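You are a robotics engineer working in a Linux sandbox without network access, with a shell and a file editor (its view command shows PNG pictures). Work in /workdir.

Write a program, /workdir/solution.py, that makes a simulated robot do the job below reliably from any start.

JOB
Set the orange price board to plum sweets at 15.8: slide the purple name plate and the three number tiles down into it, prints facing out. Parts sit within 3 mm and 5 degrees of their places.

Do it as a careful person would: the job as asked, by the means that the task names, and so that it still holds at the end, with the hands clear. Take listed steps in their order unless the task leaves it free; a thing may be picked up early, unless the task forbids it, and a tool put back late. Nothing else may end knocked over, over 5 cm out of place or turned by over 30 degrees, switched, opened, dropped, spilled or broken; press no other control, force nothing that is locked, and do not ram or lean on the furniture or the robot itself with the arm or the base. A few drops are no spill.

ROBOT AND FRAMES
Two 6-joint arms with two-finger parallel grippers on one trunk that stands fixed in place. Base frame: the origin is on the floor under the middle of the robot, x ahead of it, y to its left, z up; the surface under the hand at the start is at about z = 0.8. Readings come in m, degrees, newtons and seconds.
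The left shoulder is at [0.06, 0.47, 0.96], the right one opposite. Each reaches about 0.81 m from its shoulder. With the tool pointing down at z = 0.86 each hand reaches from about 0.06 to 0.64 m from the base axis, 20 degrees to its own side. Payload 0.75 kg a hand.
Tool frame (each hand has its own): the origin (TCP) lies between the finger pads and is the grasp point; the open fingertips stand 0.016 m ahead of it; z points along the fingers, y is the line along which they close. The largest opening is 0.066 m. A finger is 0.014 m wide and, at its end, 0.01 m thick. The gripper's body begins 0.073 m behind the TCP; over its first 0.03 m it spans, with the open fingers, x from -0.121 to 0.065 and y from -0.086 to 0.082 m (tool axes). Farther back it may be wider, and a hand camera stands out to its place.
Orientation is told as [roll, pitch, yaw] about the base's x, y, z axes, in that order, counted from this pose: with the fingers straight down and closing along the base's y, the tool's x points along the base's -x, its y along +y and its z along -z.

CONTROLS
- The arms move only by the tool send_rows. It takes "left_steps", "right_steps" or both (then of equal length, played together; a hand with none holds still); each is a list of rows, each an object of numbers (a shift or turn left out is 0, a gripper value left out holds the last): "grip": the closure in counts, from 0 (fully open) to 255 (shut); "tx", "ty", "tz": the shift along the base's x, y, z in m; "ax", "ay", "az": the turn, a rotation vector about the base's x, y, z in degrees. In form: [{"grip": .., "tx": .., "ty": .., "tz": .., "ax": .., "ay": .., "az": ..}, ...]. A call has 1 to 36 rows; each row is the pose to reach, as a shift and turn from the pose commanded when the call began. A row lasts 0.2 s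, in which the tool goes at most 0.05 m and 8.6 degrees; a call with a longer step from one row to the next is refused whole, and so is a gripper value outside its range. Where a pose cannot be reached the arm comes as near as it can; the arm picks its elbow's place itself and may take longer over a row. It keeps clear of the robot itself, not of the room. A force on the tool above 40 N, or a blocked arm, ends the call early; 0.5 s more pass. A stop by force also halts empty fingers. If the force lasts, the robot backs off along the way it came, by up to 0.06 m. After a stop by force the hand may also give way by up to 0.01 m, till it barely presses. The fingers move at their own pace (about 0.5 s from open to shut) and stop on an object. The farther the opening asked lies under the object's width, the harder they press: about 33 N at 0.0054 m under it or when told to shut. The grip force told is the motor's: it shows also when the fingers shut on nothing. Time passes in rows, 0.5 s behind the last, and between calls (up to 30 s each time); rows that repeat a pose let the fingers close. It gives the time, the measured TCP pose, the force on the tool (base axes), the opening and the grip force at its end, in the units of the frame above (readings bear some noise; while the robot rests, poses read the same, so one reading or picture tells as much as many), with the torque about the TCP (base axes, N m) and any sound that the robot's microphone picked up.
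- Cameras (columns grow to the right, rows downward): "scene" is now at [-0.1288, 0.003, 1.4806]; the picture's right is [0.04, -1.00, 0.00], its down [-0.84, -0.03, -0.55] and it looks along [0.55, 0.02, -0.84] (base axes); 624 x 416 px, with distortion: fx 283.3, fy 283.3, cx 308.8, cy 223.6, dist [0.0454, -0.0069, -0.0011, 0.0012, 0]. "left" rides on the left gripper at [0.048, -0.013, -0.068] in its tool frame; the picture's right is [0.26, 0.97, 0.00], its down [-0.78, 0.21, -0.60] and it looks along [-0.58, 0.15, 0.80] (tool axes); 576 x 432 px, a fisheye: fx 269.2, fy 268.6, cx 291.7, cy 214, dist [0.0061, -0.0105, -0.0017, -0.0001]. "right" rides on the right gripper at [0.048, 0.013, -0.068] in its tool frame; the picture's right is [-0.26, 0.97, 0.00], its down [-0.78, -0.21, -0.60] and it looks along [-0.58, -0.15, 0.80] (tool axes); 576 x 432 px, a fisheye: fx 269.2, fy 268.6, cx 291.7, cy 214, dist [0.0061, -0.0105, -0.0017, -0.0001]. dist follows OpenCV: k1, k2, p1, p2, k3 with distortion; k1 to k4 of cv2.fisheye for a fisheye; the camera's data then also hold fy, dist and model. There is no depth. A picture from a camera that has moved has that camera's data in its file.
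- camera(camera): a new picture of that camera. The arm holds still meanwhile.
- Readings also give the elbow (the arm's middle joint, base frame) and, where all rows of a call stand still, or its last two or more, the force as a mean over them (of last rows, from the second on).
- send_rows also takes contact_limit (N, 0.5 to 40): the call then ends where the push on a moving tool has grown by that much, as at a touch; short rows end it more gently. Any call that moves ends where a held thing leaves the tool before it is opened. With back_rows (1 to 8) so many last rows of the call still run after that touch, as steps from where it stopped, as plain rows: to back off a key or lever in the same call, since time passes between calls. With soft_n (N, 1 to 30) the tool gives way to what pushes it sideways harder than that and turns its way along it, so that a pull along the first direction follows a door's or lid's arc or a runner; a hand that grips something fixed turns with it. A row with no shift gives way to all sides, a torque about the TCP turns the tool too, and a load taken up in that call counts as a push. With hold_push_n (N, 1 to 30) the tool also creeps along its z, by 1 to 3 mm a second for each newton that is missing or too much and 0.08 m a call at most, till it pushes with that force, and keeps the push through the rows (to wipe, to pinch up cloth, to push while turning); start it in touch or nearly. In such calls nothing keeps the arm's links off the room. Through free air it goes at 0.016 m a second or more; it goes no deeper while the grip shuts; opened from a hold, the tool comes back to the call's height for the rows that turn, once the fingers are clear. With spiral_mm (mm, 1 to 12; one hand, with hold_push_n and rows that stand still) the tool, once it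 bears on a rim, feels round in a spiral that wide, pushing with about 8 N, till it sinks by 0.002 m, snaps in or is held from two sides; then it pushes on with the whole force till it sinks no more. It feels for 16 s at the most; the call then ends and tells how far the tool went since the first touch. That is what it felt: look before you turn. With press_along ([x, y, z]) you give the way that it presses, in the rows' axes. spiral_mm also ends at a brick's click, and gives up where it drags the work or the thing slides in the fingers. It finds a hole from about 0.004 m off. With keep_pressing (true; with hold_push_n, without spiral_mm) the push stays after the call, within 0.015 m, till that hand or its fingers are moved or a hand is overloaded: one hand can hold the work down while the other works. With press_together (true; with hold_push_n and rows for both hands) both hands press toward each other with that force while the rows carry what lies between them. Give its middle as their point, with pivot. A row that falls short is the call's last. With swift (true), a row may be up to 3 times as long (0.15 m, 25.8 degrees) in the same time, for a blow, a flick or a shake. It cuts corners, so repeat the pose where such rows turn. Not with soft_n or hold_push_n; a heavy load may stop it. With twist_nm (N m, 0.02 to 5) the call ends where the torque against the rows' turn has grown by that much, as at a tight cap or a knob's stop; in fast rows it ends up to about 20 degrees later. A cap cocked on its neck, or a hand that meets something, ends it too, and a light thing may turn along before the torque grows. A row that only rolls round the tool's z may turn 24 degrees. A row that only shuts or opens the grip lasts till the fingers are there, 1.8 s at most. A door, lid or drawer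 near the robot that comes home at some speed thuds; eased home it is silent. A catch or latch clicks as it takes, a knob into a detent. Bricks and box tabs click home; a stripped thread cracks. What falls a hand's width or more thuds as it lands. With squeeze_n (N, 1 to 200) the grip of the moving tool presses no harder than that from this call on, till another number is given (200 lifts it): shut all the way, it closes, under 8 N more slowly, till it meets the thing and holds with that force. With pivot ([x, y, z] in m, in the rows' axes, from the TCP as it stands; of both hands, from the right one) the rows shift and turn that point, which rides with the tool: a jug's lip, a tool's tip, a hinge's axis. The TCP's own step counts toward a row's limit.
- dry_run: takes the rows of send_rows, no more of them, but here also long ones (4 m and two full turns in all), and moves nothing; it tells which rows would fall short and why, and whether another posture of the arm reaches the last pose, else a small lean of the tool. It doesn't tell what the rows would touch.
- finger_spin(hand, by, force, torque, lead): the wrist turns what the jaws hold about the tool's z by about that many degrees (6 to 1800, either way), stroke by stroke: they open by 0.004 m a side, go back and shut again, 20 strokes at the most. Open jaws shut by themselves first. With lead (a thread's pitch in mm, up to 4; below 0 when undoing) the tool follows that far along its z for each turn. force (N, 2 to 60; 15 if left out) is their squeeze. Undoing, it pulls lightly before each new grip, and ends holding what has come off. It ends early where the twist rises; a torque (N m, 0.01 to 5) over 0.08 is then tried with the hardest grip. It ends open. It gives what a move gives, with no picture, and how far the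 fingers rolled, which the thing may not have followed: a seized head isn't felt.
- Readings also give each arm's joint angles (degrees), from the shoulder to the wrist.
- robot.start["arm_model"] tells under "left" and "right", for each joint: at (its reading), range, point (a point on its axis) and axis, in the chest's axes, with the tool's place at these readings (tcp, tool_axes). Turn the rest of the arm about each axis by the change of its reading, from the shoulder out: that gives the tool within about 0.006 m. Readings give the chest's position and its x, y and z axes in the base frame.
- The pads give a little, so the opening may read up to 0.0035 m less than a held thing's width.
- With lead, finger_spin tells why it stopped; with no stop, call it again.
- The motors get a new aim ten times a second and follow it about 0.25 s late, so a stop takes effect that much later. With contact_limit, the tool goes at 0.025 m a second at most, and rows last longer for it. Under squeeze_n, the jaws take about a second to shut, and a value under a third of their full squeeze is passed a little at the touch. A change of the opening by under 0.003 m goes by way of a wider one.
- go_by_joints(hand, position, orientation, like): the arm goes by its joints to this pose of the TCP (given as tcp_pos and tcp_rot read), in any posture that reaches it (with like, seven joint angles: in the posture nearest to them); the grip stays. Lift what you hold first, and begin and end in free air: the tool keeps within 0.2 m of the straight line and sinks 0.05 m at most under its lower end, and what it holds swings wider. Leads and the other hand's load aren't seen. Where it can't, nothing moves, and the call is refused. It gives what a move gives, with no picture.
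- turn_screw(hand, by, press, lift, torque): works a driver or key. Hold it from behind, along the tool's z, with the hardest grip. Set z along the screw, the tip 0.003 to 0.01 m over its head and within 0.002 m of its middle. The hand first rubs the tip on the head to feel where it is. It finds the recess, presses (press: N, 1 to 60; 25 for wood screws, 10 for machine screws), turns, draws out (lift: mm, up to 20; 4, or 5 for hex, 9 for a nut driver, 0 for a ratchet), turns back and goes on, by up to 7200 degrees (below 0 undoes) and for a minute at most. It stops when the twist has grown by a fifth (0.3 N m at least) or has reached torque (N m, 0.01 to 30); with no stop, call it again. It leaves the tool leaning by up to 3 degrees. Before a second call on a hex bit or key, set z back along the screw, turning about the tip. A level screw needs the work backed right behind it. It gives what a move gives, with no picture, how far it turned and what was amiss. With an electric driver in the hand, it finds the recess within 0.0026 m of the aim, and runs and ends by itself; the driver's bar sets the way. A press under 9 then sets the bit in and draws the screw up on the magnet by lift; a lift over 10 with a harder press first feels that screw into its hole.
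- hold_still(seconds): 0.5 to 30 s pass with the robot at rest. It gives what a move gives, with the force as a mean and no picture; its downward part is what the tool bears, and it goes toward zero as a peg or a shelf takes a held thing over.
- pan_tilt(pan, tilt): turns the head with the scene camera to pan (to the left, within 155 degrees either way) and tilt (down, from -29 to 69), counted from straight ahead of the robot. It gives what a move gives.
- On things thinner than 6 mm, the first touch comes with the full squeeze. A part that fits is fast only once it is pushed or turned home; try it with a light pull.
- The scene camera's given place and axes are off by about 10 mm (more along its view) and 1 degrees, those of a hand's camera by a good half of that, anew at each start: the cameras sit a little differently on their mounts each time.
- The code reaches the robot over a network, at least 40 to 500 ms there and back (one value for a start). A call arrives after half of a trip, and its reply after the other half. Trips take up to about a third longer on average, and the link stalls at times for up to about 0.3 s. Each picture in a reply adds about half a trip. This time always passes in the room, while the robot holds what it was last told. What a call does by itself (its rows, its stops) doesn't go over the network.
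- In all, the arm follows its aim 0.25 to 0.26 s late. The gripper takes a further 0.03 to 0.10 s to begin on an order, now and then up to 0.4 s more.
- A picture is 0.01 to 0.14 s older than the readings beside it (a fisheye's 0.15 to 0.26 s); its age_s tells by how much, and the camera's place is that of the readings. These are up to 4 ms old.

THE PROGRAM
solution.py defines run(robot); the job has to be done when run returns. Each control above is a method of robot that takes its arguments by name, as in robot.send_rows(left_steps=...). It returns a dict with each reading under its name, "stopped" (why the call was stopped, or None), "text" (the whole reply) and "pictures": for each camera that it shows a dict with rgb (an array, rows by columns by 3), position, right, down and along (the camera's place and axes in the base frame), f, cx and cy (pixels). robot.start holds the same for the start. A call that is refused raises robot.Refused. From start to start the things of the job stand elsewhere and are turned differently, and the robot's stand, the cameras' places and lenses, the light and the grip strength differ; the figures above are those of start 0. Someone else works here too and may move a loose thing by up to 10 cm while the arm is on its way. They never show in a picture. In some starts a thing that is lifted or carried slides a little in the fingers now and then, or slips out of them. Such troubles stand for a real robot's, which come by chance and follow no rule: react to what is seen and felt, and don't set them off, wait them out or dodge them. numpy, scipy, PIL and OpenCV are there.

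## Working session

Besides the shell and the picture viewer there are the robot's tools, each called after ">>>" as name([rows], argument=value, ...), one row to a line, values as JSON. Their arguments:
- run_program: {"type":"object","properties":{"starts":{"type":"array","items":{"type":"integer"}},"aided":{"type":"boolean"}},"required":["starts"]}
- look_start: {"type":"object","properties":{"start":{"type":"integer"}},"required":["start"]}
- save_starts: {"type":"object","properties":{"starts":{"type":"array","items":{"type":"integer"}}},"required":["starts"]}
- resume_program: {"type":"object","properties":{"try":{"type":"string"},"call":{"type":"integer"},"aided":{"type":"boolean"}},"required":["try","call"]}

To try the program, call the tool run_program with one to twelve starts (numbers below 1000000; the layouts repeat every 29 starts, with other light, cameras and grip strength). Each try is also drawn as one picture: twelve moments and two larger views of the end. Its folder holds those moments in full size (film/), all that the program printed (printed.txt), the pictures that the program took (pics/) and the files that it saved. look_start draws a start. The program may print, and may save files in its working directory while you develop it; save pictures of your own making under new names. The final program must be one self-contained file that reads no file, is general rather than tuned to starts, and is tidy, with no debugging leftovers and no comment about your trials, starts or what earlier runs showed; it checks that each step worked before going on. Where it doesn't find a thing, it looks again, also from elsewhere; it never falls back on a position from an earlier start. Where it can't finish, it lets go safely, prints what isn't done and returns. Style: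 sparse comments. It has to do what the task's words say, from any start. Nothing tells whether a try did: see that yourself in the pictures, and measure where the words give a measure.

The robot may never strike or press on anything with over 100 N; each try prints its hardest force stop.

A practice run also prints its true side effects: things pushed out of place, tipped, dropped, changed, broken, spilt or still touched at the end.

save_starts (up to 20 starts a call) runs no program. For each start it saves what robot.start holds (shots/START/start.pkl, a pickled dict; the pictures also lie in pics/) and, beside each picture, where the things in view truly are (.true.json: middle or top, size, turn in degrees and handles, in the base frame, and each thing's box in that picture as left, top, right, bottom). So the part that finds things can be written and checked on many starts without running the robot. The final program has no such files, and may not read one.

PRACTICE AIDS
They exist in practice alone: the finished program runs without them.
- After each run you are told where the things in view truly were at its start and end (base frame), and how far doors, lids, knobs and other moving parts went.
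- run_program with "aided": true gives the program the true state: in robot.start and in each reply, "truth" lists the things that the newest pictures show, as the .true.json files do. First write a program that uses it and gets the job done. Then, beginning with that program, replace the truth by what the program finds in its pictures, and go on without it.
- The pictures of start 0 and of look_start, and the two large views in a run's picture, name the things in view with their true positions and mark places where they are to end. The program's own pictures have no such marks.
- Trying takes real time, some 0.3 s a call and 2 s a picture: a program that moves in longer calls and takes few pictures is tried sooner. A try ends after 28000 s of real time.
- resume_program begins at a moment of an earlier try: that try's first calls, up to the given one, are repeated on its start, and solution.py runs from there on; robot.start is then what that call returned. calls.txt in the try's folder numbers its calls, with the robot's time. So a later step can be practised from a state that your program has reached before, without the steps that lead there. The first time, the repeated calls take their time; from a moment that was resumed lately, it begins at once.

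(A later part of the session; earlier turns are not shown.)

>>> run_program(starts=[324,325,326,327,328,329,330,331,332,333,334,335])

```text
start 324: the program ran to its end; ended at 311 s after 155 calls; force stops 0; side effects: none; picture: runs/034_start324/film.png
truly, at the start (base frame, m): purple name plate middle [0.245, 0.14, 0.845], turned -89.0 degrees; number one tile middle [0.248, 0.213, 0.845], turned -89.0 degrees; number five tile middle [0.252, 0.009, 0.845], turned -89.0 degrees; number eight tile middle [0.246, 0.329, 0.845], turned -89.0 degrees; number two tile middle [0.251, 0.067, 0.845], turned -89.0 degrees; number three tile middle [0.247, 0.271, 0.845], turned -89.0 degrees; green name plate middle [0.24, 0.402, 0.845], turned -89.0 degrees; tile holder middle [0.246, 0.213, 0.808], turned -89.0 degrees; green tub lid middle [0.53, 0.08, 0.864], turned -90.0 degrees; green sweet middle [0.521, -0.036, 0.839], turned 54.0 degrees; green sweet middle [0.522, -0.054, 0.837], turned 171.0 degrees; green sweet middle [0.5, -0.087, 0.825], turned -1.0 degrees; green sweet middle [0.508, -0.109, 0.851], turned -124.0 degrees; tub with the green lid middle [0.53, 0.08, 0.833], turned -90.0 degrees; price board middle [0.395, 0.25, 0.833], turned -90.0 degrees; green sweet middle [0.498, -0.145, 0.853], turned -168.0 degrees
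truly, at the end (base frame, m): purple name plate middle [0.396, 0.324, 0.854], turned -90.0 degrees; number one tile middle [0.395, 0.262, 0.854], turned -90.0 degrees; number five tile middle [0.395, 0.215, 0.854], turned -90.0 degrees; number eight tile middle [0.395, 0.16, 0.854], turned -90.0 degrees; number three tile middle [0.246, 0.271, 0.845], turned -89.0 degrees; price board middle [0.395, 0.25, 0.833], turned -90.0 degrees; tile holder middle [0.245, 0.213, 0.808], turned -89.0 degrees; green name plate middle [0.238, 0.402, 0.845], turned -89.0 degrees; number two tile middle [0.251, 0.067, 0.845], turned -89.0 degrees; green tub lid middle [0.53, 0.08, 0.864], turned -90.0 degrees; tub with the green lid middle [0.53, 0.08, 0.833], turned -90.0 degrees; sweet scoop middle [0.6, 0.215, 0.821], turned 2.0 degrees; green sweet middle [0.497, -0.259, 0.842], turned -11.0 degrees; tongs middle [0.626, 0.339, 0.815], turned 0.0 degrees; green sweet middle [0.496, -0.3, 0.817], turned -1.0 degrees; green sweet middle [0.523, -0.3, 0.83], turned 168.0 degrees
truly, parts that move: top drawer slides from 0 (shut) to 695 (open) mm: 0 at the start, 0 to 0 on the way, 0 at the end; spray bottle trigger turns from 0 (shut) to 20 (open) degrees: -0 at the start, -0 to -0 on the way, -0 at the end

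start 325: the program ran to its end; ended at 299 s after 161 calls; force stops 0; side effects: none; picture: runs/034_start325/film.png
truly, at the start (base frame, m): purple name plate middle [0.309, 0.164, 0.845], turned -97.0 degrees; number one tile middle [0.322, 0.236, 0.845], turned -97.0 degrees; number five tile middle [0.298, 0.033, 0.845], turned -97.0 degrees; number eight tile middle [0.335, 0.351, 0.845], turned -97.0 degrees; number two tile middle [0.304, 0.091, 0.845], turned -97.0 degrees; green name plate middle [0.339, 0.424, 0.845], turned -97.0 degrees; number three tile middle [0.328, 0.293, 0.845], turned -97.0 degrees; tile holder middle [0.319, 0.236, 0.808], turned -97.0 degrees; green sweet middle [0.548, -0.095, 0.853], turned -168.0 degrees; green sweet middle [0.558, -0.059, 0.851], turned -124.0 degrees; green sweet middle [0.55, -0.037, 0.825], turned -1.0 degrees; green sweet middle [0.571, 0.014, 0.839], turned 54.0 degrees; price board middle [0.445, 0.3, 0.833], turned -90.0 degrees; green sweet middle [0.572, -0.004, 0.837], turned 171.0 degrees; green sweet middle [0.57, -0.008, 0.818], turned 98.0 degrees; green sweet middle [0.558, -0.116, 0.838], turned -167.0 degrees
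truly, at the end (base frame, m): purple name plate middle [0.445, 0.374, 0.854], turned -90.0 degrees; number one tile middle [0.445, 0.313, 0.854], turned -90.0 degrees; number five tile middle [0.445, 0.266, 0.854], turned -90.0 degrees; number eight tile middle [0.445, 0.21, 0.854], turned -90.0 degrees; number three tile middle [0.328, 0.293, 0.845], turned -97.0 degrees; price board middle [0.445, 0.3, 0.833], turned -90.0 degrees; green name plate middle [0.338, 0.424, 0.845], turned -97.0 degrees; tile holder middle [0.318, 0.236, 0.808], turned -97.0 degrees; number two tile middle [0.304, 0.091, 0.845], turned -97.0 degrees; green tub lid middle [0.58, 0.13, 0.864], turned -90.0 degrees; tub with the green lid middle [0.58, 0.13, 0.833], turned -90.0 degrees; sweet scoop middle [0.65, 0.265, 0.821], turned 2.0 degrees; tongs middle [0.676, 0.39, 0.815], turned 0.0 degrees; green sweet middle [0.571, 0.014, 0.839], turned 54.0 degrees; top drawer middle [0.59, 0.348, 0.688], slid to 0.0 (shut 0.0, open 0.695); green sweet middle [0.599, 0.028, 0.829], turned 179.0 degrees
truly, parts that move: spray bottle trigger turns from 0 (shut) to 20 (open) degrees: -0 at the start, -0 to -0 on the way, -0 at the end; top drawer slides from 0 (shut) to 695 (open) mm: 0 at the start, 0 to 0 on the way, 0 at the end; second drawer slides from 0 (shut) to 695 (open) mm: 0 at the start, 0 to 0 on the way, 0 at the end

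start 326: the program ran to its end; ended at 349 s after 152 calls; force stops 0; side effects: none; picture: runs/034_start326/film.png
truly, at the start (base frame, m): purple name plate middle [0.342, 0.073, 0.845], turned -90.0 degrees; number one tile middle [0.346, 0.146, 0.845], turned -90.0 degrees; number five tile middle [0.346, -0.058, 0.845], turned -90.0 degrees; number eight tile middle [0.346, 0.262, 0.845], turned -90.0 degrees; number two tile middle [0.346, 0.0, 0.845], turned -90.0 degrees; tile holder middle [0.344, 0.146, 0.808], turned -90.0 degrees; number three tile middle [0.346, 0.204, 0.845], turned -90.0 degrees; green name plate middle [0.342, 0.335, 0.845], turned -90.0 degrees; green sweet middle [0.571, -0.036, 0.839], turned 54.0 degrees; green sweet middle [0.558, -0.109, 0.851], turned -124.0 degrees; green sweet middle [0.55, -0.087, 0.825], turned -1.0 degrees; green tub lid middle [0.58, 0.08, 0.864], turned -90.0 degrees; green sweet middle [0.548, -0.145, 0.853], turned -168.0 degrees; green sweet middle [0.572, -0.054, 0.837], turned 171.0 degrees; green sweet middle [0.57, -0.058, 0.818], turned 98.0 degrees; price board middle [0.445, 0.25, 0.833], turned -90.0 degrees
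truly, at the end (base frame, m): purple name plate middle [0.445, 0.324, 0.854], turned -90.0 degrees; number one tile middle [0.445, 0.263, 0.854], turned -90.0 degrees; number five tile middle [0.445, 0.216, 0.854], turned -90.0 degrees; number eight tile middle [0.445, 0.16, 0.854], turned -90.0 degrees; number three tile middle [0.346, 0.204, 0.845], turned -90.0 degrees; green name plate middle [0.34, 0.335, 0.845], turned -90.0 degrees; price board middle [0.445, 0.25, 0.833], turned -90.0 degrees; tile holder middle [0.344, 0.146, 0.808], turned -90.0 degrees; green tub lid middle [0.58, 0.08, 0.864], turned -90.0 degrees; number two tile middle [0.347, 0.0, 0.845], turned -90.0 degrees; tub with the green lid middle [0.58, 0.08, 0.833], turned -90.0 degrees; sweet scoop middle [0.65, 0.215, 0.821], turned 2.0 degrees; tongs middle [0.676, 0.34, 0.815], turned 0.0 degrees; green sweet middle [0.571, -0.036, 0.839], turned 54.0 degrees; green sweet middle [0.547, -0.259, 0.842], turned -11.0 degrees; green sweet middle [0.546, -0.3, 0.817], turned -1.0 degrees
truly, parts that move: top drawer slides from 0 (shut) to 695 (open) mm: 0 at the start, 0 to 0 on the way, 0 at the end; spray bottle trigger turns from 0 (shut) to 20 (open) degrees: -0 at the start, -0 to -0 on the way, -0 at the end; second drawer slides from 0 (shut) to 695 (open) mm: 0 at the start, 0 to 0 on the way, 0 at the end

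start 327: the program ran to its end; ended at 310 s after 161 calls; force stops 0; side effects: none; picture: runs/034_start327/film.png
truly, at the start (base frame, m): purple name plate middle [0.303, 0.174, 0.845], turned -89.0 degrees; number one tile middle [0.306, 0.247, 0.845], turned -89.0 degrees; number five tile middle [0.31, 0.043, 0.845], turned -89.0 degrees; number eight tile middle [0.303, 0.363, 0.845], turned -89.0 degrees; green name plate middle [0.297, 0.436, 0.845], turned -89.0 degrees; number three tile middle [0.304, 0.305, 0.845], turned -89.0 degrees; price board middle [0.445, 0.3, 0.833], turned -90.0 degrees; tile holder middle [0.303, 0.247, 0.808], turned -89.0 degrees; green sweet middle [0.546, -0.25, 0.817], turned -1.0 degrees; green sweet middle [0.574, -0.25, 0.83], turned 168.0 degrees; green sweet middle [0.593, -0.253, 0.844], turned 0.0 degrees; green sweet middle [0.572, -0.252, 0.816], turned 17.0 degrees; green sweet middle [0.547, -0.209, 0.842], turned -11.0 degrees; green sweet middle [0.605, -0.21, 0.856], turned -175.0 degrees; green sweet middle [0.599, -0.197, 0.865], turned 102.0 degrees; green sweet middle [0.581, -0.204, 0.837], turned -29.0 degrees
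truly, at the end (base frame, m): purple name plate middle [0.445, 0.374, 0.854], turned -90.0 degrees; number one tile middle [0.445, 0.312, 0.854], turned -90.0 degrees; number five tile middle [0.445, 0.266, 0.854], turned -90.0 degrees; number eight tile middle [0.445, 0.21, 0.854], turned -90.0 degrees; number three tile middle [0.303, 0.305, 0.845], turned -89.0 degrees; price board middle [0.445, 0.3, 0.833], turned -90.0 degrees; tile holder middle [0.301, 0.247, 0.808], turned -89.0 degrees; green name plate middle [0.294, 0.436, 0.845], turned -89.0 degrees; number two tile middle [0.307, 0.101, 0.845], turned -89.0 degrees; green tub lid middle [0.58, 0.13, 0.864], turned -90.0 degrees; tub with the green lid middle [0.58, 0.13, 0.833], turned -90.0 degrees; sweet scoop middle [0.65, 0.265, 0.821], turned 2.0 degrees; tongs middle [0.676, 0.39, 0.815], turned 0.0 degrees; green sweet middle [0.571, 0.014, 0.839], turned 54.0 degrees; top drawer middle [0.59, 0.348, 0.688], slid to 0.0 (shut 0.0, open 0.695); green sweet middle [0.599, 0.028, 0.829], turned 179.0 degrees
truly, parts that move: spray bottle trigger turns from 0 (shut) to 20 (open) degrees: -0 at the start, -0 to -0 on the way, -0 at the end; top drawer slides from 0 (shut) to 695 (open) mm: 0 at the start, 0 to 0 on the way, 0 at the end; second drawer slides from 0 (shut) to 695 (open) mm: 0 at the start, 0 to 0 on the way, 0 at the end

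start 328: the program ran to its end; ended at 311 s after 153 calls; force stops 0; side effects: none; picture: runs/034_start328/film.png
truly, at the start (base frame, m): purple name plate middle [0.311, 0.12, 0.845], turned -86.0 degrees; number one tile middle [0.311, 0.194, 0.845], turned -86.0 degrees; number five tile middle [0.323, -0.01, 0.845], turned -86.0 degrees; number eight tile middle [0.303, 0.309, 0.845], turned -86.0 degrees; number two tile middle [0.32, 0.048, 0.845], turned -86.0 degrees; green name plate middle [0.294, 0.382, 0.845], turned -86.0 degrees; tile holder middle [0.308, 0.193, 0.808], turned -86.0 degrees; number three tile middle [0.307, 0.251, 0.845], turned -86.0 degrees; green tub lid middle [0.58, 0.08, 0.864], turned -90.0 degrees; green sweet middle [0.558, -0.109, 0.851], turned -124.0 degrees; green sweet middle [0.571, -0.036, 0.839], turned 54.0 degrees; green sweet middle [0.55, -0.087, 0.825], turned -1.0 degrees; green sweet middle [0.548, -0.145, 0.853], turned -168.0 degrees; green sweet middle [0.572, -0.054, 0.837], turned 171.0 degrees; price board middle [0.445, 0.25, 0.833], turned -90.0 degrees; green sweet middle [0.57, -0.059, 0.818], turned 98.0 degrees
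truly, at the end (base frame, m): purple name plate middle [0.445, 0.324, 0.854], turned -90.0 degrees; number one tile middle [0.445, 0.262, 0.854], turned -90.0 degrees; number five tile middle [0.445, 0.215, 0.854], turned -90.0 degrees; number eight tile middle [0.445, 0.16, 0.854], turned -90.0 degrees; number three tile middle [0.305, 0.251, 0.845], turned -87.0 degrees; price board middle [0.445, 0.25, 0.833], turned -90.0 degrees; tile holder middle [0.305, 0.193, 0.808], turned -87.0 degrees; green name plate middle [0.292, 0.382, 0.845], turned -87.0 degrees; number two tile middle [0.317, 0.048, 0.845], turned -87.0 degrees; green tub lid middle [0.58, 0.08, 0.864], turned -90.0 degrees; tub with the green lid middle [0.58, 0.08, 0.833], turned -90.0 degrees; sweet scoop middle [0.65, 0.215, 0.821], turned 2.0 degrees; tongs middle [0.676, 0.339, 0.815], turned 0.0 degrees; green sweet middle [0.571, -0.036, 0.839], turned 54.0 degrees; green sweet middle [0.547, -0.259, 0.842], turned -11.0 degrees; green sweet middle [0.546, -0.3, 0.817], turned -1.0 degrees
truly, parts that move: top drawer slides from 0 (shut) to 695 (open) mm: 0 at the start, 0 to 0 on the way, 0 at the end; spray bottle trigger turns from 0 (shut) to 20 (open) degrees: -0 at the start, -0 to -0 on the way, -0 at the end; second drawer slides from 0 (shut) to 695 (open) mm: 0 at the start, 0 to 0 on the way, 0 at the end

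start 329: the program ran to its end; ended at 347 s after 161 calls; force stops 0; side effects: none; picture: runs/034_start329/film.png
truly, at the start (base frame, m): purple name plate middle [0.353, 0.101, 0.845], turned -92.0 degrees; number one tile middle [0.361, 0.173, 0.845], turned -92.0 degrees; number five tile middle [0.352, -0.03, 0.845], turned -92.0 degrees; number eight tile middle [0.366, 0.289, 0.845], turned -92.0 degrees; number two tile middle [0.354, 0.028, 0.845], turned -92.0 degrees; green name plate middle [0.364, 0.362, 0.845], turned -92.0 degrees; green sweet middle [0.558, -0.109, 0.851], turned -124.0 degrees; green sweet middle [0.548, -0.145, 0.853], turned -168.0 degrees; green sweet middle [0.55, -0.087, 0.825], turned -1.0 degrees; green sweet middle [0.571, -0.036, 0.839], turned 54.0 degrees; green sweet middle [0.572, -0.054, 0.837], turned 171.0 degrees; tile holder middle [0.358, 0.174, 0.808], turned -92.0 degrees; green tub lid middle [0.58, 0.08, 0.864], turned -90.0 degrees; number three tile middle [0.363, 0.231, 0.845], turned -92.0 degrees; green sweet middle [0.57, -0.058, 0.818], turned 98.0 degrees; green sweet middle [0.574, -0.15, 0.85], turned 64.0 degrees
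truly, at the end (base frame, m): purple name plate middle [0.445, 0.324, 0.854], turned -90.0 degrees; number one tile middle [0.445, 0.262, 0.854], turned -90.0 degrees; number five tile middle [0.445, 0.215, 0.854], turned -90.0 degrees; number eight tile middle [0.445, 0.16, 0.854], turned -90.0 degrees; number three tile middle [0.363, 0.231, 0.845], turned -93.0 degrees; green name plate middle [0.364, 0.363, 0.845], turned -93.0 degrees; price board middle [0.445, 0.25, 0.833], turned -90.0 degrees; tile holder middle [0.358, 0.174, 0.808], turned -93.0 degrees; number two tile middle [0.354, 0.028, 0.845], turned -93.0 degrees; green tub lid middle [0.58, 0.08, 0.864], turned -90.0 degrees; tub with the green lid middle [0.58, 0.08, 0.833], turned -90.0 degrees; sweet scoop middle [0.65, 0.215, 0.821], turned 2.0 degrees; tongs middle [0.676, 0.34, 0.815], turned 0.0 degrees; green sweet middle [0.571, -0.036, 0.839], turned 54.0 degrees; green sweet middle [0.547, -0.259, 0.842], turned -11.0 degrees; green sweet middle [0.546, -0.3, 0.817], turned -1.0 degrees
truly, parts that move: spray bottle trigger turns from 0 (shut) to 20 (open) degrees: -0 at the start, -0 to -0 on the way, -0 at the end; top drawer slides from 0 (shut) to 695 (open) mm: 0 at the start, 0 to 0 on the way, 0 at the end; second drawer slides from 0 (shut) to 695 (open) mm: 0 at the start, 0 to 0 on the way, 0 at the end

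start 330: the program ran to its end; ended at 349 s after 169 calls; force stops 0; side effects: none; picture: runs/034_start330/film.png
truly, at the start (base frame, m): purple name plate middle [0.311, 0.186, 0.845], turned -88.0 degrees; number one tile middle [0.314, 0.259, 0.845], turned -88.0 degrees; number five tile middle [0.32, 0.055, 0.845], turned -88.0 degrees; number eight tile middle [0.31, 0.375, 0.845], turned -88.0 degrees; number two tile middle [0.318, 0.113, 0.845], turned -88.0 degrees; number three tile middle [0.312, 0.317, 0.845], turned -88.0 degrees; green name plate middle [0.304, 0.448, 0.845], turned -88.0 degrees; green sweet middle [0.498, -0.045, 0.853], turned -168.0 degrees; green sweet middle [0.508, -0.009, 0.851], turned -124.0 degrees; green sweet middle [0.5, 0.013, 0.825], turned -1.0 degrees; green sweet middle [0.508, -0.066, 0.838], turned -167.0 degrees; green sweet middle [0.5, -0.116, 0.857], turned -176.0 degrees; green sweet middle [0.524, -0.05, 0.85], turned 64.0 degrees; tile holder middle [0.311, 0.259, 0.808], turned -88.0 degrees; green sweet middle [0.522, 0.046, 0.837], turned 171.0 degrees; green sweet middle [0.521, 0.064, 0.839], turned 54.0 degrees
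truly, at the end (base frame, m): purple name plate middle [0.395, 0.425, 0.854], turned -90.0 degrees; number one tile middle [0.395, 0.362, 0.854], turned -90.0 degrees; number five tile middle [0.395, 0.315, 0.854], turned -90.0 degrees; number eight tile middle [0.395, 0.26, 0.854], turned -90.0 degrees; number three tile middle [0.312, 0.317, 0.845], turned -88.0 degrees; green name plate middle [0.302, 0.447, 0.845], turned -88.0 degrees; price board middle [0.395, 0.35, 0.833], turned -90.0 degrees; tile holder middle [0.311, 0.259, 0.808], turned -88.0 degrees; number two tile middle [0.318, 0.113, 0.845], turned -88.0 degrees; green tub lid middle [0.53, 0.18, 0.864], turned -90.0 degrees; tub with the green lid middle [0.53, 0.18, 0.833], turned -90.0 degrees; sweet scoop middle [0.6, 0.315, 0.821], turned 2.0 degrees; tongs middle [0.626, 0.439, 0.815], turned 0.0 degrees; green sweet middle [0.521, 0.064, 0.839], turned 54.0 degrees; green sweet middle [0.549, 0.078, 0.829], turned 179.0 degrees; green sweet middle [0.522, 0.046, 0.837], turned 171.0 degrees
truly, parts that move: top drawer slides from 0 (shut) to 695 (open) mm: 0 at the start, 0 to 0 on the way, 0 at the end; spray bottle trigger turns from 0 (shut) to 20 (open) degrees: -0 at the start, -0 to -0 on the way, -0 at the end

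start 331: the program ran to its end; ended at 281 s after 155 calls; force stops 0; side effects: none; picture: runs/034_start331/film.png
truly, at the start (base frame, m): purple name plate middle [0.28, 0.127, 0.845], turned -83.0 degrees; number one tile middle [0.276, 0.2, 0.845], turned -83.0 degrees; number five tile middle [0.299, -0.003, 0.845], turned -83.0 degrees; number eight tile middle [0.262, 0.315, 0.845], turned -83.0 degrees; number two tile middle [0.293, 0.055, 0.845], turned -83.0 degrees; green name plate middle [0.25, 0.387, 0.845], turned -83.0 degrees; number three tile middle [0.269, 0.257, 0.845], turned -83.0 degrees; green sweet middle [0.508, -0.059, 0.851], turned -124.0 degrees; green sweet middle [0.498, -0.095, 0.853], turned -168.0 degrees; green sweet middle [0.5, -0.037, 0.825], turned -1.0 degrees; tile holder middle [0.274, 0.199, 0.808], turned -83.0 degrees; green sweet middle [0.521, 0.014, 0.839], turned 54.0 degrees; green sweet middle [0.522, -0.004, 0.837], turned 171.0 degrees; green sweet middle [0.52, -0.009, 0.818], turned 98.0 degrees; green sweet middle [0.524, -0.1, 0.85], turned 64.0 degrees; green sweet middle [0.508, -0.116, 0.838], turned -167.0 degrees
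truly, at the end (base frame, m): purple name plate middle [0.395, 0.374, 0.854], turned -90.0 degrees; number one tile middle [0.395, 0.313, 0.854], turned -90.0 degrees; number five tile middle [0.395, 0.266, 0.854], turned -90.0 degrees; number eight tile middle [0.395, 0.21, 0.854], turned -90.0 degrees; number three tile middle [0.268, 0.257, 0.845], turned -84.0 degrees; green name plate middle [0.247, 0.387, 0.845], turned -84.0 degrees; price board middle [0.395, 0.3, 0.833], turned -90.0 degrees; tile holder middle [0.272, 0.199, 0.808], turned -84.0 degrees; green tub lid middle [0.53, 0.13, 0.864], turned -90.0 degrees; number two tile middle [0.292, 0.055, 0.845], turned -84.0 degrees; tub with the green lid middle [0.53, 0.13, 0.833], turned -90.0 degrees; sweet scoop middle [0.6, 0.265, 0.821], turned 2.0 degrees; tongs middle [0.626, 0.389, 0.815], turned 0.0 degrees; green sweet middle [0.496, -0.25, 0.817], turned -1.0 degrees; green sweet middle [0.497, -0.209, 0.842], turned -11.0 degrees; green sweet middle [0.524, -0.25, 0.83], turned 168.0 degrees
truly, parts that move: top drawer slides from 0 (shut) to 695 (open) mm: 0 at the start, 0 to 0 on the way, 0 at the end; spray bottle trigger turns from 0 (shut) to 20 (open) degrees: -0 at the start, -0 to -0 on the way, -0 at the end

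start 332: the program ran to its end; ended at 301 s after 162 calls; force stops 0; side effects: none; picture: runs/034_start332/film.png
truly, at the start (base frame, m): purple name plate middle [0.398, 0.122, 0.845], turned -89.0 degrees; number one tile middle [0.401, 0.196, 0.845], turned -89.0 degrees; number five tile middle [0.403, -0.008, 0.845], turned -89.0 degrees; number eight tile middle [0.4, 0.312, 0.845], turned -89.0 degrees; green name plate middle [0.395, 0.384, 0.845], turned -89.0 degrees; number two tile middle [0.403, 0.05, 0.845], turned -89.0 degrees; number three tile middle [0.401, 0.254, 0.845], turned -89.0 degrees; tile holder middle [0.399, 0.196, 0.808], turned -89.0 degrees; price board middle [0.495, 0.25, 0.833], turned -90.0 degrees; green sweet middle [0.6, -0.087, 0.825], turned -1.0 degrees; green sweet middle [0.608, -0.109, 0.851], turned -124.0 degrees; green sweet middle [0.621, -0.036, 0.839], turned 54.0 degrees; green sweet middle [0.598, -0.145, 0.853], turned -168.0 degrees; green tub lid middle [0.63, 0.08, 0.864], turned -90.0 degrees; green sweet middle [0.622, -0.054, 0.837], turned 171.0 degrees; green sweet middle [0.62, -0.059, 0.818], turned 98.0 degrees
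truly, at the end (base frame, m): purple name plate middle [0.495, 0.324, 0.854], turned -90.0 degrees; number one tile middle [0.495, 0.262, 0.854], turned -90.0 degrees; number five tile middle [0.495, 0.215, 0.854], turned -90.0 degrees; number eight tile middle [0.495, 0.161, 0.854], turned -90.0 degrees; number three tile middle [0.399, 0.254, 0.845], turned -89.0 degrees; price board middle [0.495, 0.25, 0.833], turned -90.0 degrees; green name plate middle [0.391, 0.384, 0.845], turned -89.0 degrees; tile holder middle [0.396, 0.196, 0.808], turned -89.0 degrees; number two tile middle [0.402, 0.05, 0.845], turned -89.0 degrees; green tub lid middle [0.63, 0.08, 0.864], turned -90.0 degrees; tub with the green lid middle [0.63, 0.08, 0.833], turned -90.0 degrees; sweet scoop middle [0.7, 0.215, 0.821], turned 2.0 degrees; tongs middle [0.726, 0.339, 0.815], turned 0.0 degrees; green sweet middle [0.621, -0.036, 0.839], turned 54.0 degrees; top drawer middle [0.64, 0.298, 0.688], slid to 0.0 (shut 0.0, open 0.695); green sweet middle [0.649, -0.022, 0.829], turned 179.0 degrees
truly, parts that move: spray bottle trigger turns from 0 (shut) to 20 (open) degrees: -0 at the start, -0 to -0 on the way, -0 at the end; top drawer slides from 0 (shut) to 695 (open) mm: 0 at the start, 0 to 0 on the way, 0 at the end; second drawer slides from 0 (shut) to 695 (open) mm: 0 at the start, 0 to 0 on the way, 0 at the end

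start 333: the program ran to its end; ended at 316 s after 169 calls; force stops 0; side effects: none; picture: runs/034_start333/film.png
truly, at the start (base frame, m): purple name plate middle [0.317, 0.137, 0.845], turned -87.0 degrees; number one tile middle [0.317, 0.21, 0.845], turned -87.0 degrees; number five tile middle [0.329, 0.006, 0.845], turned -87.0 degrees; number eight tile middle [0.31, 0.326, 0.845], turned -87.0 degrees; number two tile middle [0.325, 0.064, 0.845], turned -87.0 degrees; tile holder middle [0.315, 0.21, 0.808], turned -87.0 degrees; green name plate middle [0.301, 0.399, 0.845], turned -87.0 degrees; number three tile middle [0.313, 0.268, 0.845], turned -87.0 degrees; green tub lid middle [0.58, 0.08, 0.864], turned -90.0 degrees; green sweet middle [0.571, -0.036, 0.839], turned 54.0 degrees; green sweet middle [0.55, -0.087, 0.825], turned -1.0 degrees; green sweet middle [0.558, -0.109, 0.851], turned -124.0 degrees; price board middle [0.445, 0.25, 0.833], turned -90.0 degrees; green sweet middle [0.572, -0.054, 0.837], turned 171.0 degrees; green sweet middle [0.548, -0.145, 0.853], turned -168.0 degrees; green sweet middle [0.57, -0.059, 0.818], turned 98.0 degrees
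truly, at the end (base frame, m): purple name plate middle [0.445, 0.324, 0.854], turned -90.0 degrees; number one tile middle [0.445, 0.263, 0.854], turned -90.0 degrees; number five tile middle [0.445, 0.215, 0.854], turned -90.0 degrees; number eight tile middle [0.445, 0.16, 0.854], turned -90.0 degrees; number three tile middle [0.313, 0.268, 0.845], turned -87.0 degrees; price board middle [0.445, 0.25, 0.833], turned -90.0 degrees; tile holder middle [0.313, 0.21, 0.808], turned -87.0 degrees; green name plate middle [0.3, 0.398, 0.845], turned -87.0 degrees; number two tile middle [0.325, 0.064, 0.845], turned -87.0 degrees; green tub lid middle [0.58, 0.08, 0.864], turned -90.0 degrees; tub with the green lid middle [0.58, 0.08, 0.833], turned -90.0 degrees; sweet scoop middle [0.65, 0.215, 0.821], turned 2.0 degrees; tongs middle [0.676, 0.339, 0.815], turned 0.0 degrees; green sweet middle [0.571, -0.036, 0.839], turned 54.0 degrees; green sweet middle [0.547, -0.259, 0.842], turned -11.0 degrees; green sweet middle [0.546, -0.3, 0.817], turned -1.0 degrees
truly, parts that move: spray bottle trigger turns from 0 (shut) to 20 (open) degrees: -0 at the start, -0 to -0 on the way, -0 at the end; top drawer slides from 0 (shut) to 695 (open) mm: 0 at the start, 0 to 0 on the way, 0 at the end; second drawer slides from 0 (shut) to 695 (open) mm: 0 at the start, 0 to 0 on the way, 0 at the end

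start 334: the program ran to its end; ended at 342 s after 162 calls; force stops 0; side effects: none; picture: runs/034_start334/film.png
truly, at the start (base frame, m): purple name plate middle [0.388, 0.081, 0.845], turned -95.0 degrees; number one tile middle [0.399, 0.153, 0.845], turned -95.0 degrees; number five tile middle [0.381, -0.05, 0.845], turned -95.0 degrees; number eight tile middle [0.41, 0.269, 0.845], turned -95.0 degrees; number two tile middle [0.386, 0.008, 0.845], turned -95.0 degrees; number three tile middle [0.404, 0.211, 0.845], turned -95.0 degrees; green name plate middle [0.412, 0.342, 0.845], turned -95.0 degrees; tile holder middle [0.397, 0.153, 0.808], turned -95.0 degrees; green sweet middle [0.598, -0.145, 0.853], turned -168.0 degrees; green sweet middle [0.608, -0.109, 0.851], turned -124.0 degrees; green sweet middle [0.6, -0.087, 0.825], turned -1.0 degrees; green sweet middle [0.621, -0.036, 0.839], turned 54.0 degrees; green sweet middle [0.622, -0.054, 0.837], turned 171.0 degrees; green sweet middle [0.608, -0.166, 0.838], turned -167.0 degrees; price board middle [0.495, 0.25, 0.833], turned -90.0 degrees; green sweet middle [0.624, -0.15, 0.85], turned 64.0 degrees
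truly, at the end (base frame, m): purple name plate middle [0.495, 0.325, 0.854], turned -90.0 degrees; number one tile middle [0.496, 0.263, 0.854], turned -90.0 degrees; number five tile middle [0.495, 0.216, 0.854], turned -90.0 degrees; number eight tile middle [0.495, 0.16, 0.854], turned -90.0 degrees; number three tile middle [0.405, 0.211, 0.845], turned -95.0 degrees; green name plate middle [0.412, 0.342, 0.845], turned -95.0 degrees; price board middle [0.495, 0.25, 0.833], turned -90.0 degrees; tile holder middle [0.397, 0.153, 0.808], turned -95.0 degrees; green tub lid middle [0.63, 0.08, 0.864], turned -90.0 degrees; number two tile middle [0.387, 0.008, 0.845], turned -95.0 degrees; tub with the green lid middle [0.63, 0.08, 0.833], turned -90.0 degrees; sweet scoop middle [0.7, 0.215, 0.821], turned 2.0 degrees; tongs middle [0.726, 0.339, 0.815], turned 0.0 degrees; green sweet middle [0.621, -0.036, 0.839], turned 54.0 degrees; green sweet middle [0.649, -0.022, 0.829], turned 179.0 degrees; top drawer middle [0.64, 0.298, 0.688], slid to 0.0 (shut 0.0, open 0.695)
truly, parts that move: top drawer slides from 0 (shut) to 695 (open) mm: 0 at the start, 0 to 0 on the way, 0 at the end; spray bottle trigger turns from 0 (shut) to 20 (open) degrees: -0 at the start, -0 to -0 on the way, -0 at the end; second drawer slides from 0 (shut) to 695 (open) mm: 0 at the start, 0 to 0 on the way, 0 at the end

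start 335: the program ran to its end; ended at 332 s after 166 calls; force stops 0; side effects: none; picture: runs/034_start335/film.png
truly, at the start (base frame, m): purple name plate middle [0.336, 0.144, 0.845], turned -82.0 degrees; number one tile middle [0.33, 0.217, 0.845], turned -82.0 degrees; number five tile middle [0.359, 0.015, 0.845], turned -82.0 degrees; number eight tile middle [0.313, 0.332, 0.845], turned -82.0 degrees; number two tile middle [0.351, 0.073, 0.845], turned -82.0 degrees; green name plate middle [0.298, 0.404, 0.845], turned -82.0 degrees; tile holder middle [0.328, 0.217, 0.808], turned -82.0 degrees; number three tile middle [0.321, 0.275, 0.845], turned -82.0 degrees; green tub lid middle [0.58, 0.08, 0.864], turned -90.0 degrees; price board middle [0.445, 0.25, 0.833], turned -90.0 degrees; green sweet middle [0.571, -0.036, 0.839], turned 54.0 degrees; green sweet middle [0.55, -0.087, 0.825], turned -1.0 degrees; green sweet middle [0.558, -0.109, 0.851], turned -124.0 degrees; green sweet middle [0.572, -0.054, 0.837], turned 171.0 degrees; tub with the green lid middle [0.58, 0.08, 0.833], turned -90.0 degrees; green sweet middle [0.548, -0.145, 0.853], turned -168.0 degrees
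truly, at the end (base frame, m): purple name plate middle [0.445, 0.324, 0.854], turned -90.0 degrees; number one tile middle [0.445, 0.262, 0.854], turned -90.0 degrees; number five tile middle [0.445, 0.215, 0.854], turned -90.0 degrees; number eight tile middle [0.445, 0.16, 0.854], turned -90.0 degrees; number three tile middle [0.321, 0.275, 0.845], turned -82.0 degrees; price board middle [0.445, 0.25, 0.833], turned -90.0 degrees; tile holder middle [0.326, 0.217, 0.808], turned -82.0 degrees; green name plate middle [0.297, 0.403, 0.845], turned -82.0 degrees; number two tile middle [0.35, 0.073, 0.845], turned -82.0 degrees; green tub lid middle [0.58, 0.08, 0.864], turned -90.0 degrees; tub with the green lid middle [0.58, 0.08, 0.833], turned -90.0 degrees; sweet scoop middle [0.65, 0.215, 0.821], turned 2.0 degrees; tongs middle [0.676, 0.339, 0.815], turned 0.0 degrees; green sweet middle [0.547, -0.259, 0.842], turned -11.0 degrees; green sweet middle [0.571, -0.036, 0.839], turned 54.0 degrees; green sweet middle [0.546, -0.3, 0.817], turned -1.0 degrees
truly, parts that move: spray bottle trigger turns from 0 (shut) to 20 (open) degrees: -0 at the start, -0 to -0 on the way, -0 at the end; top drawer slides from 0 (shut) to 695 (open) mm: 0 at the start, 0 to 0 on the way, 0 at the end; second drawer slides from 0 (shut) to 695 (open) mm: 0 at the start, 0 to 0 on the way, 0 at the end
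```

```bash
cd /workdir; python3 - <<'EOF'
import cv2,glob,numpy as np
ims=[]
for d in sorted(glob.glob('runs/034_start*')):
    f=sorted(glob.glob(d+'/pics/*_left.png'),key=lambda f:int(f.split('/')[-1].split('_')[0]))[-1]
    im=cv2.imread(f)[10:210,130:460][::-1,::-1].copy()
    im=cv2.resize(im,None,fx=1.3,fy=1.3,interpolation=cv2.INTER_CUBIC)
    cv2.putText(im,d[-3:],(5,20),0,.7,(0,0,255),2);ims.append(im)
cv2.imwrite('/tmp/m1.png',np.vstack([np.hstack(ims[i:i+3]) for i in range(0,12,3)]))
EOF
cat runs/034_start*/printed.txt | wc -c; cmp solution.py runs/034_start335/solution.py && echo 'solution.py is the tried file'
```

```text
0
solution.py is the tried file
```

View /tmp/m1.png

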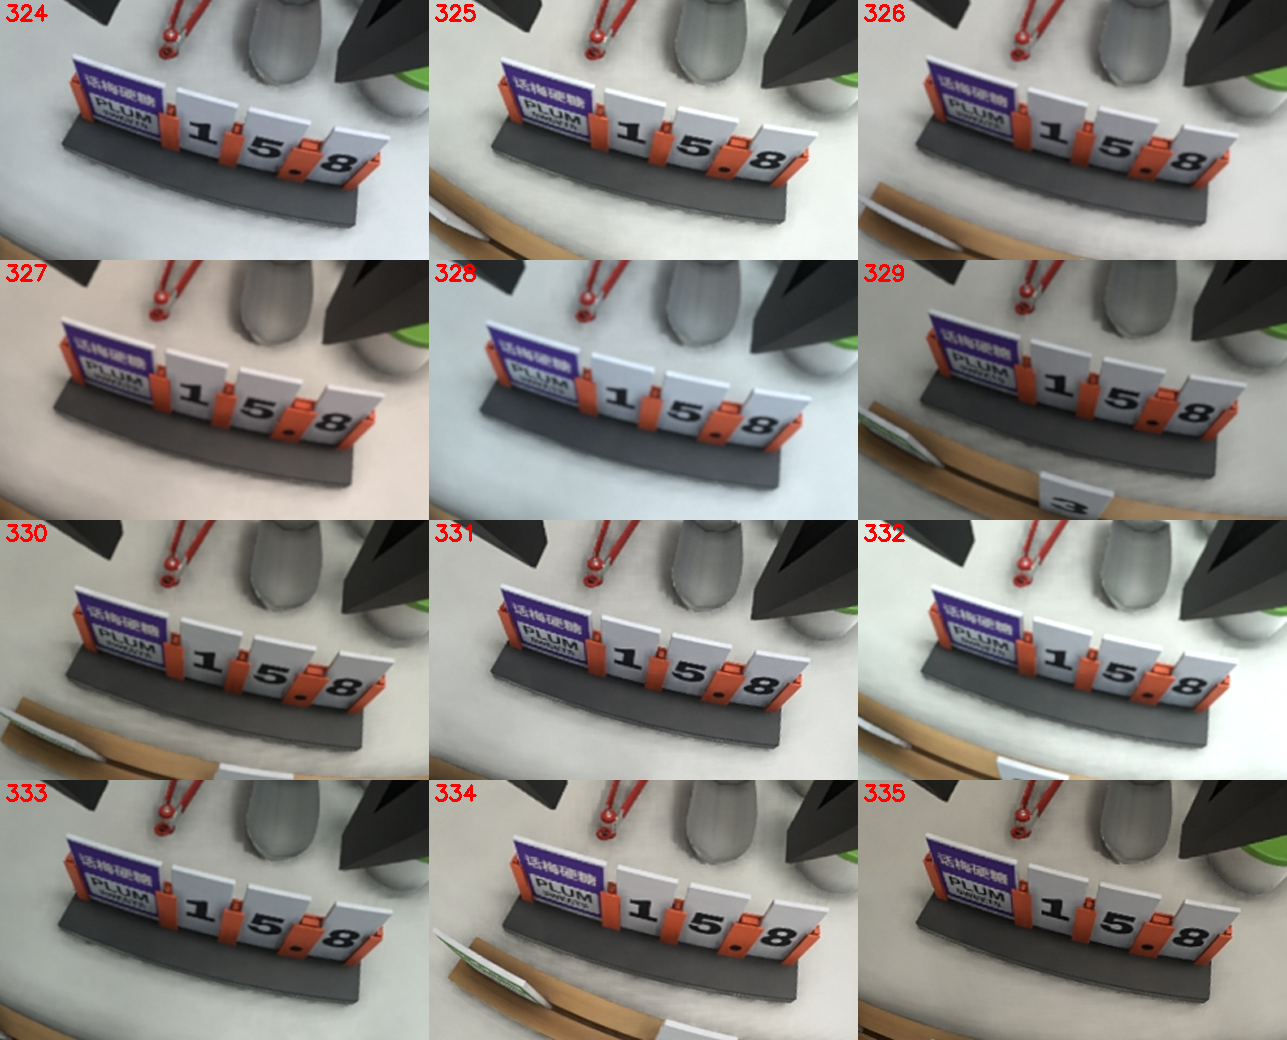

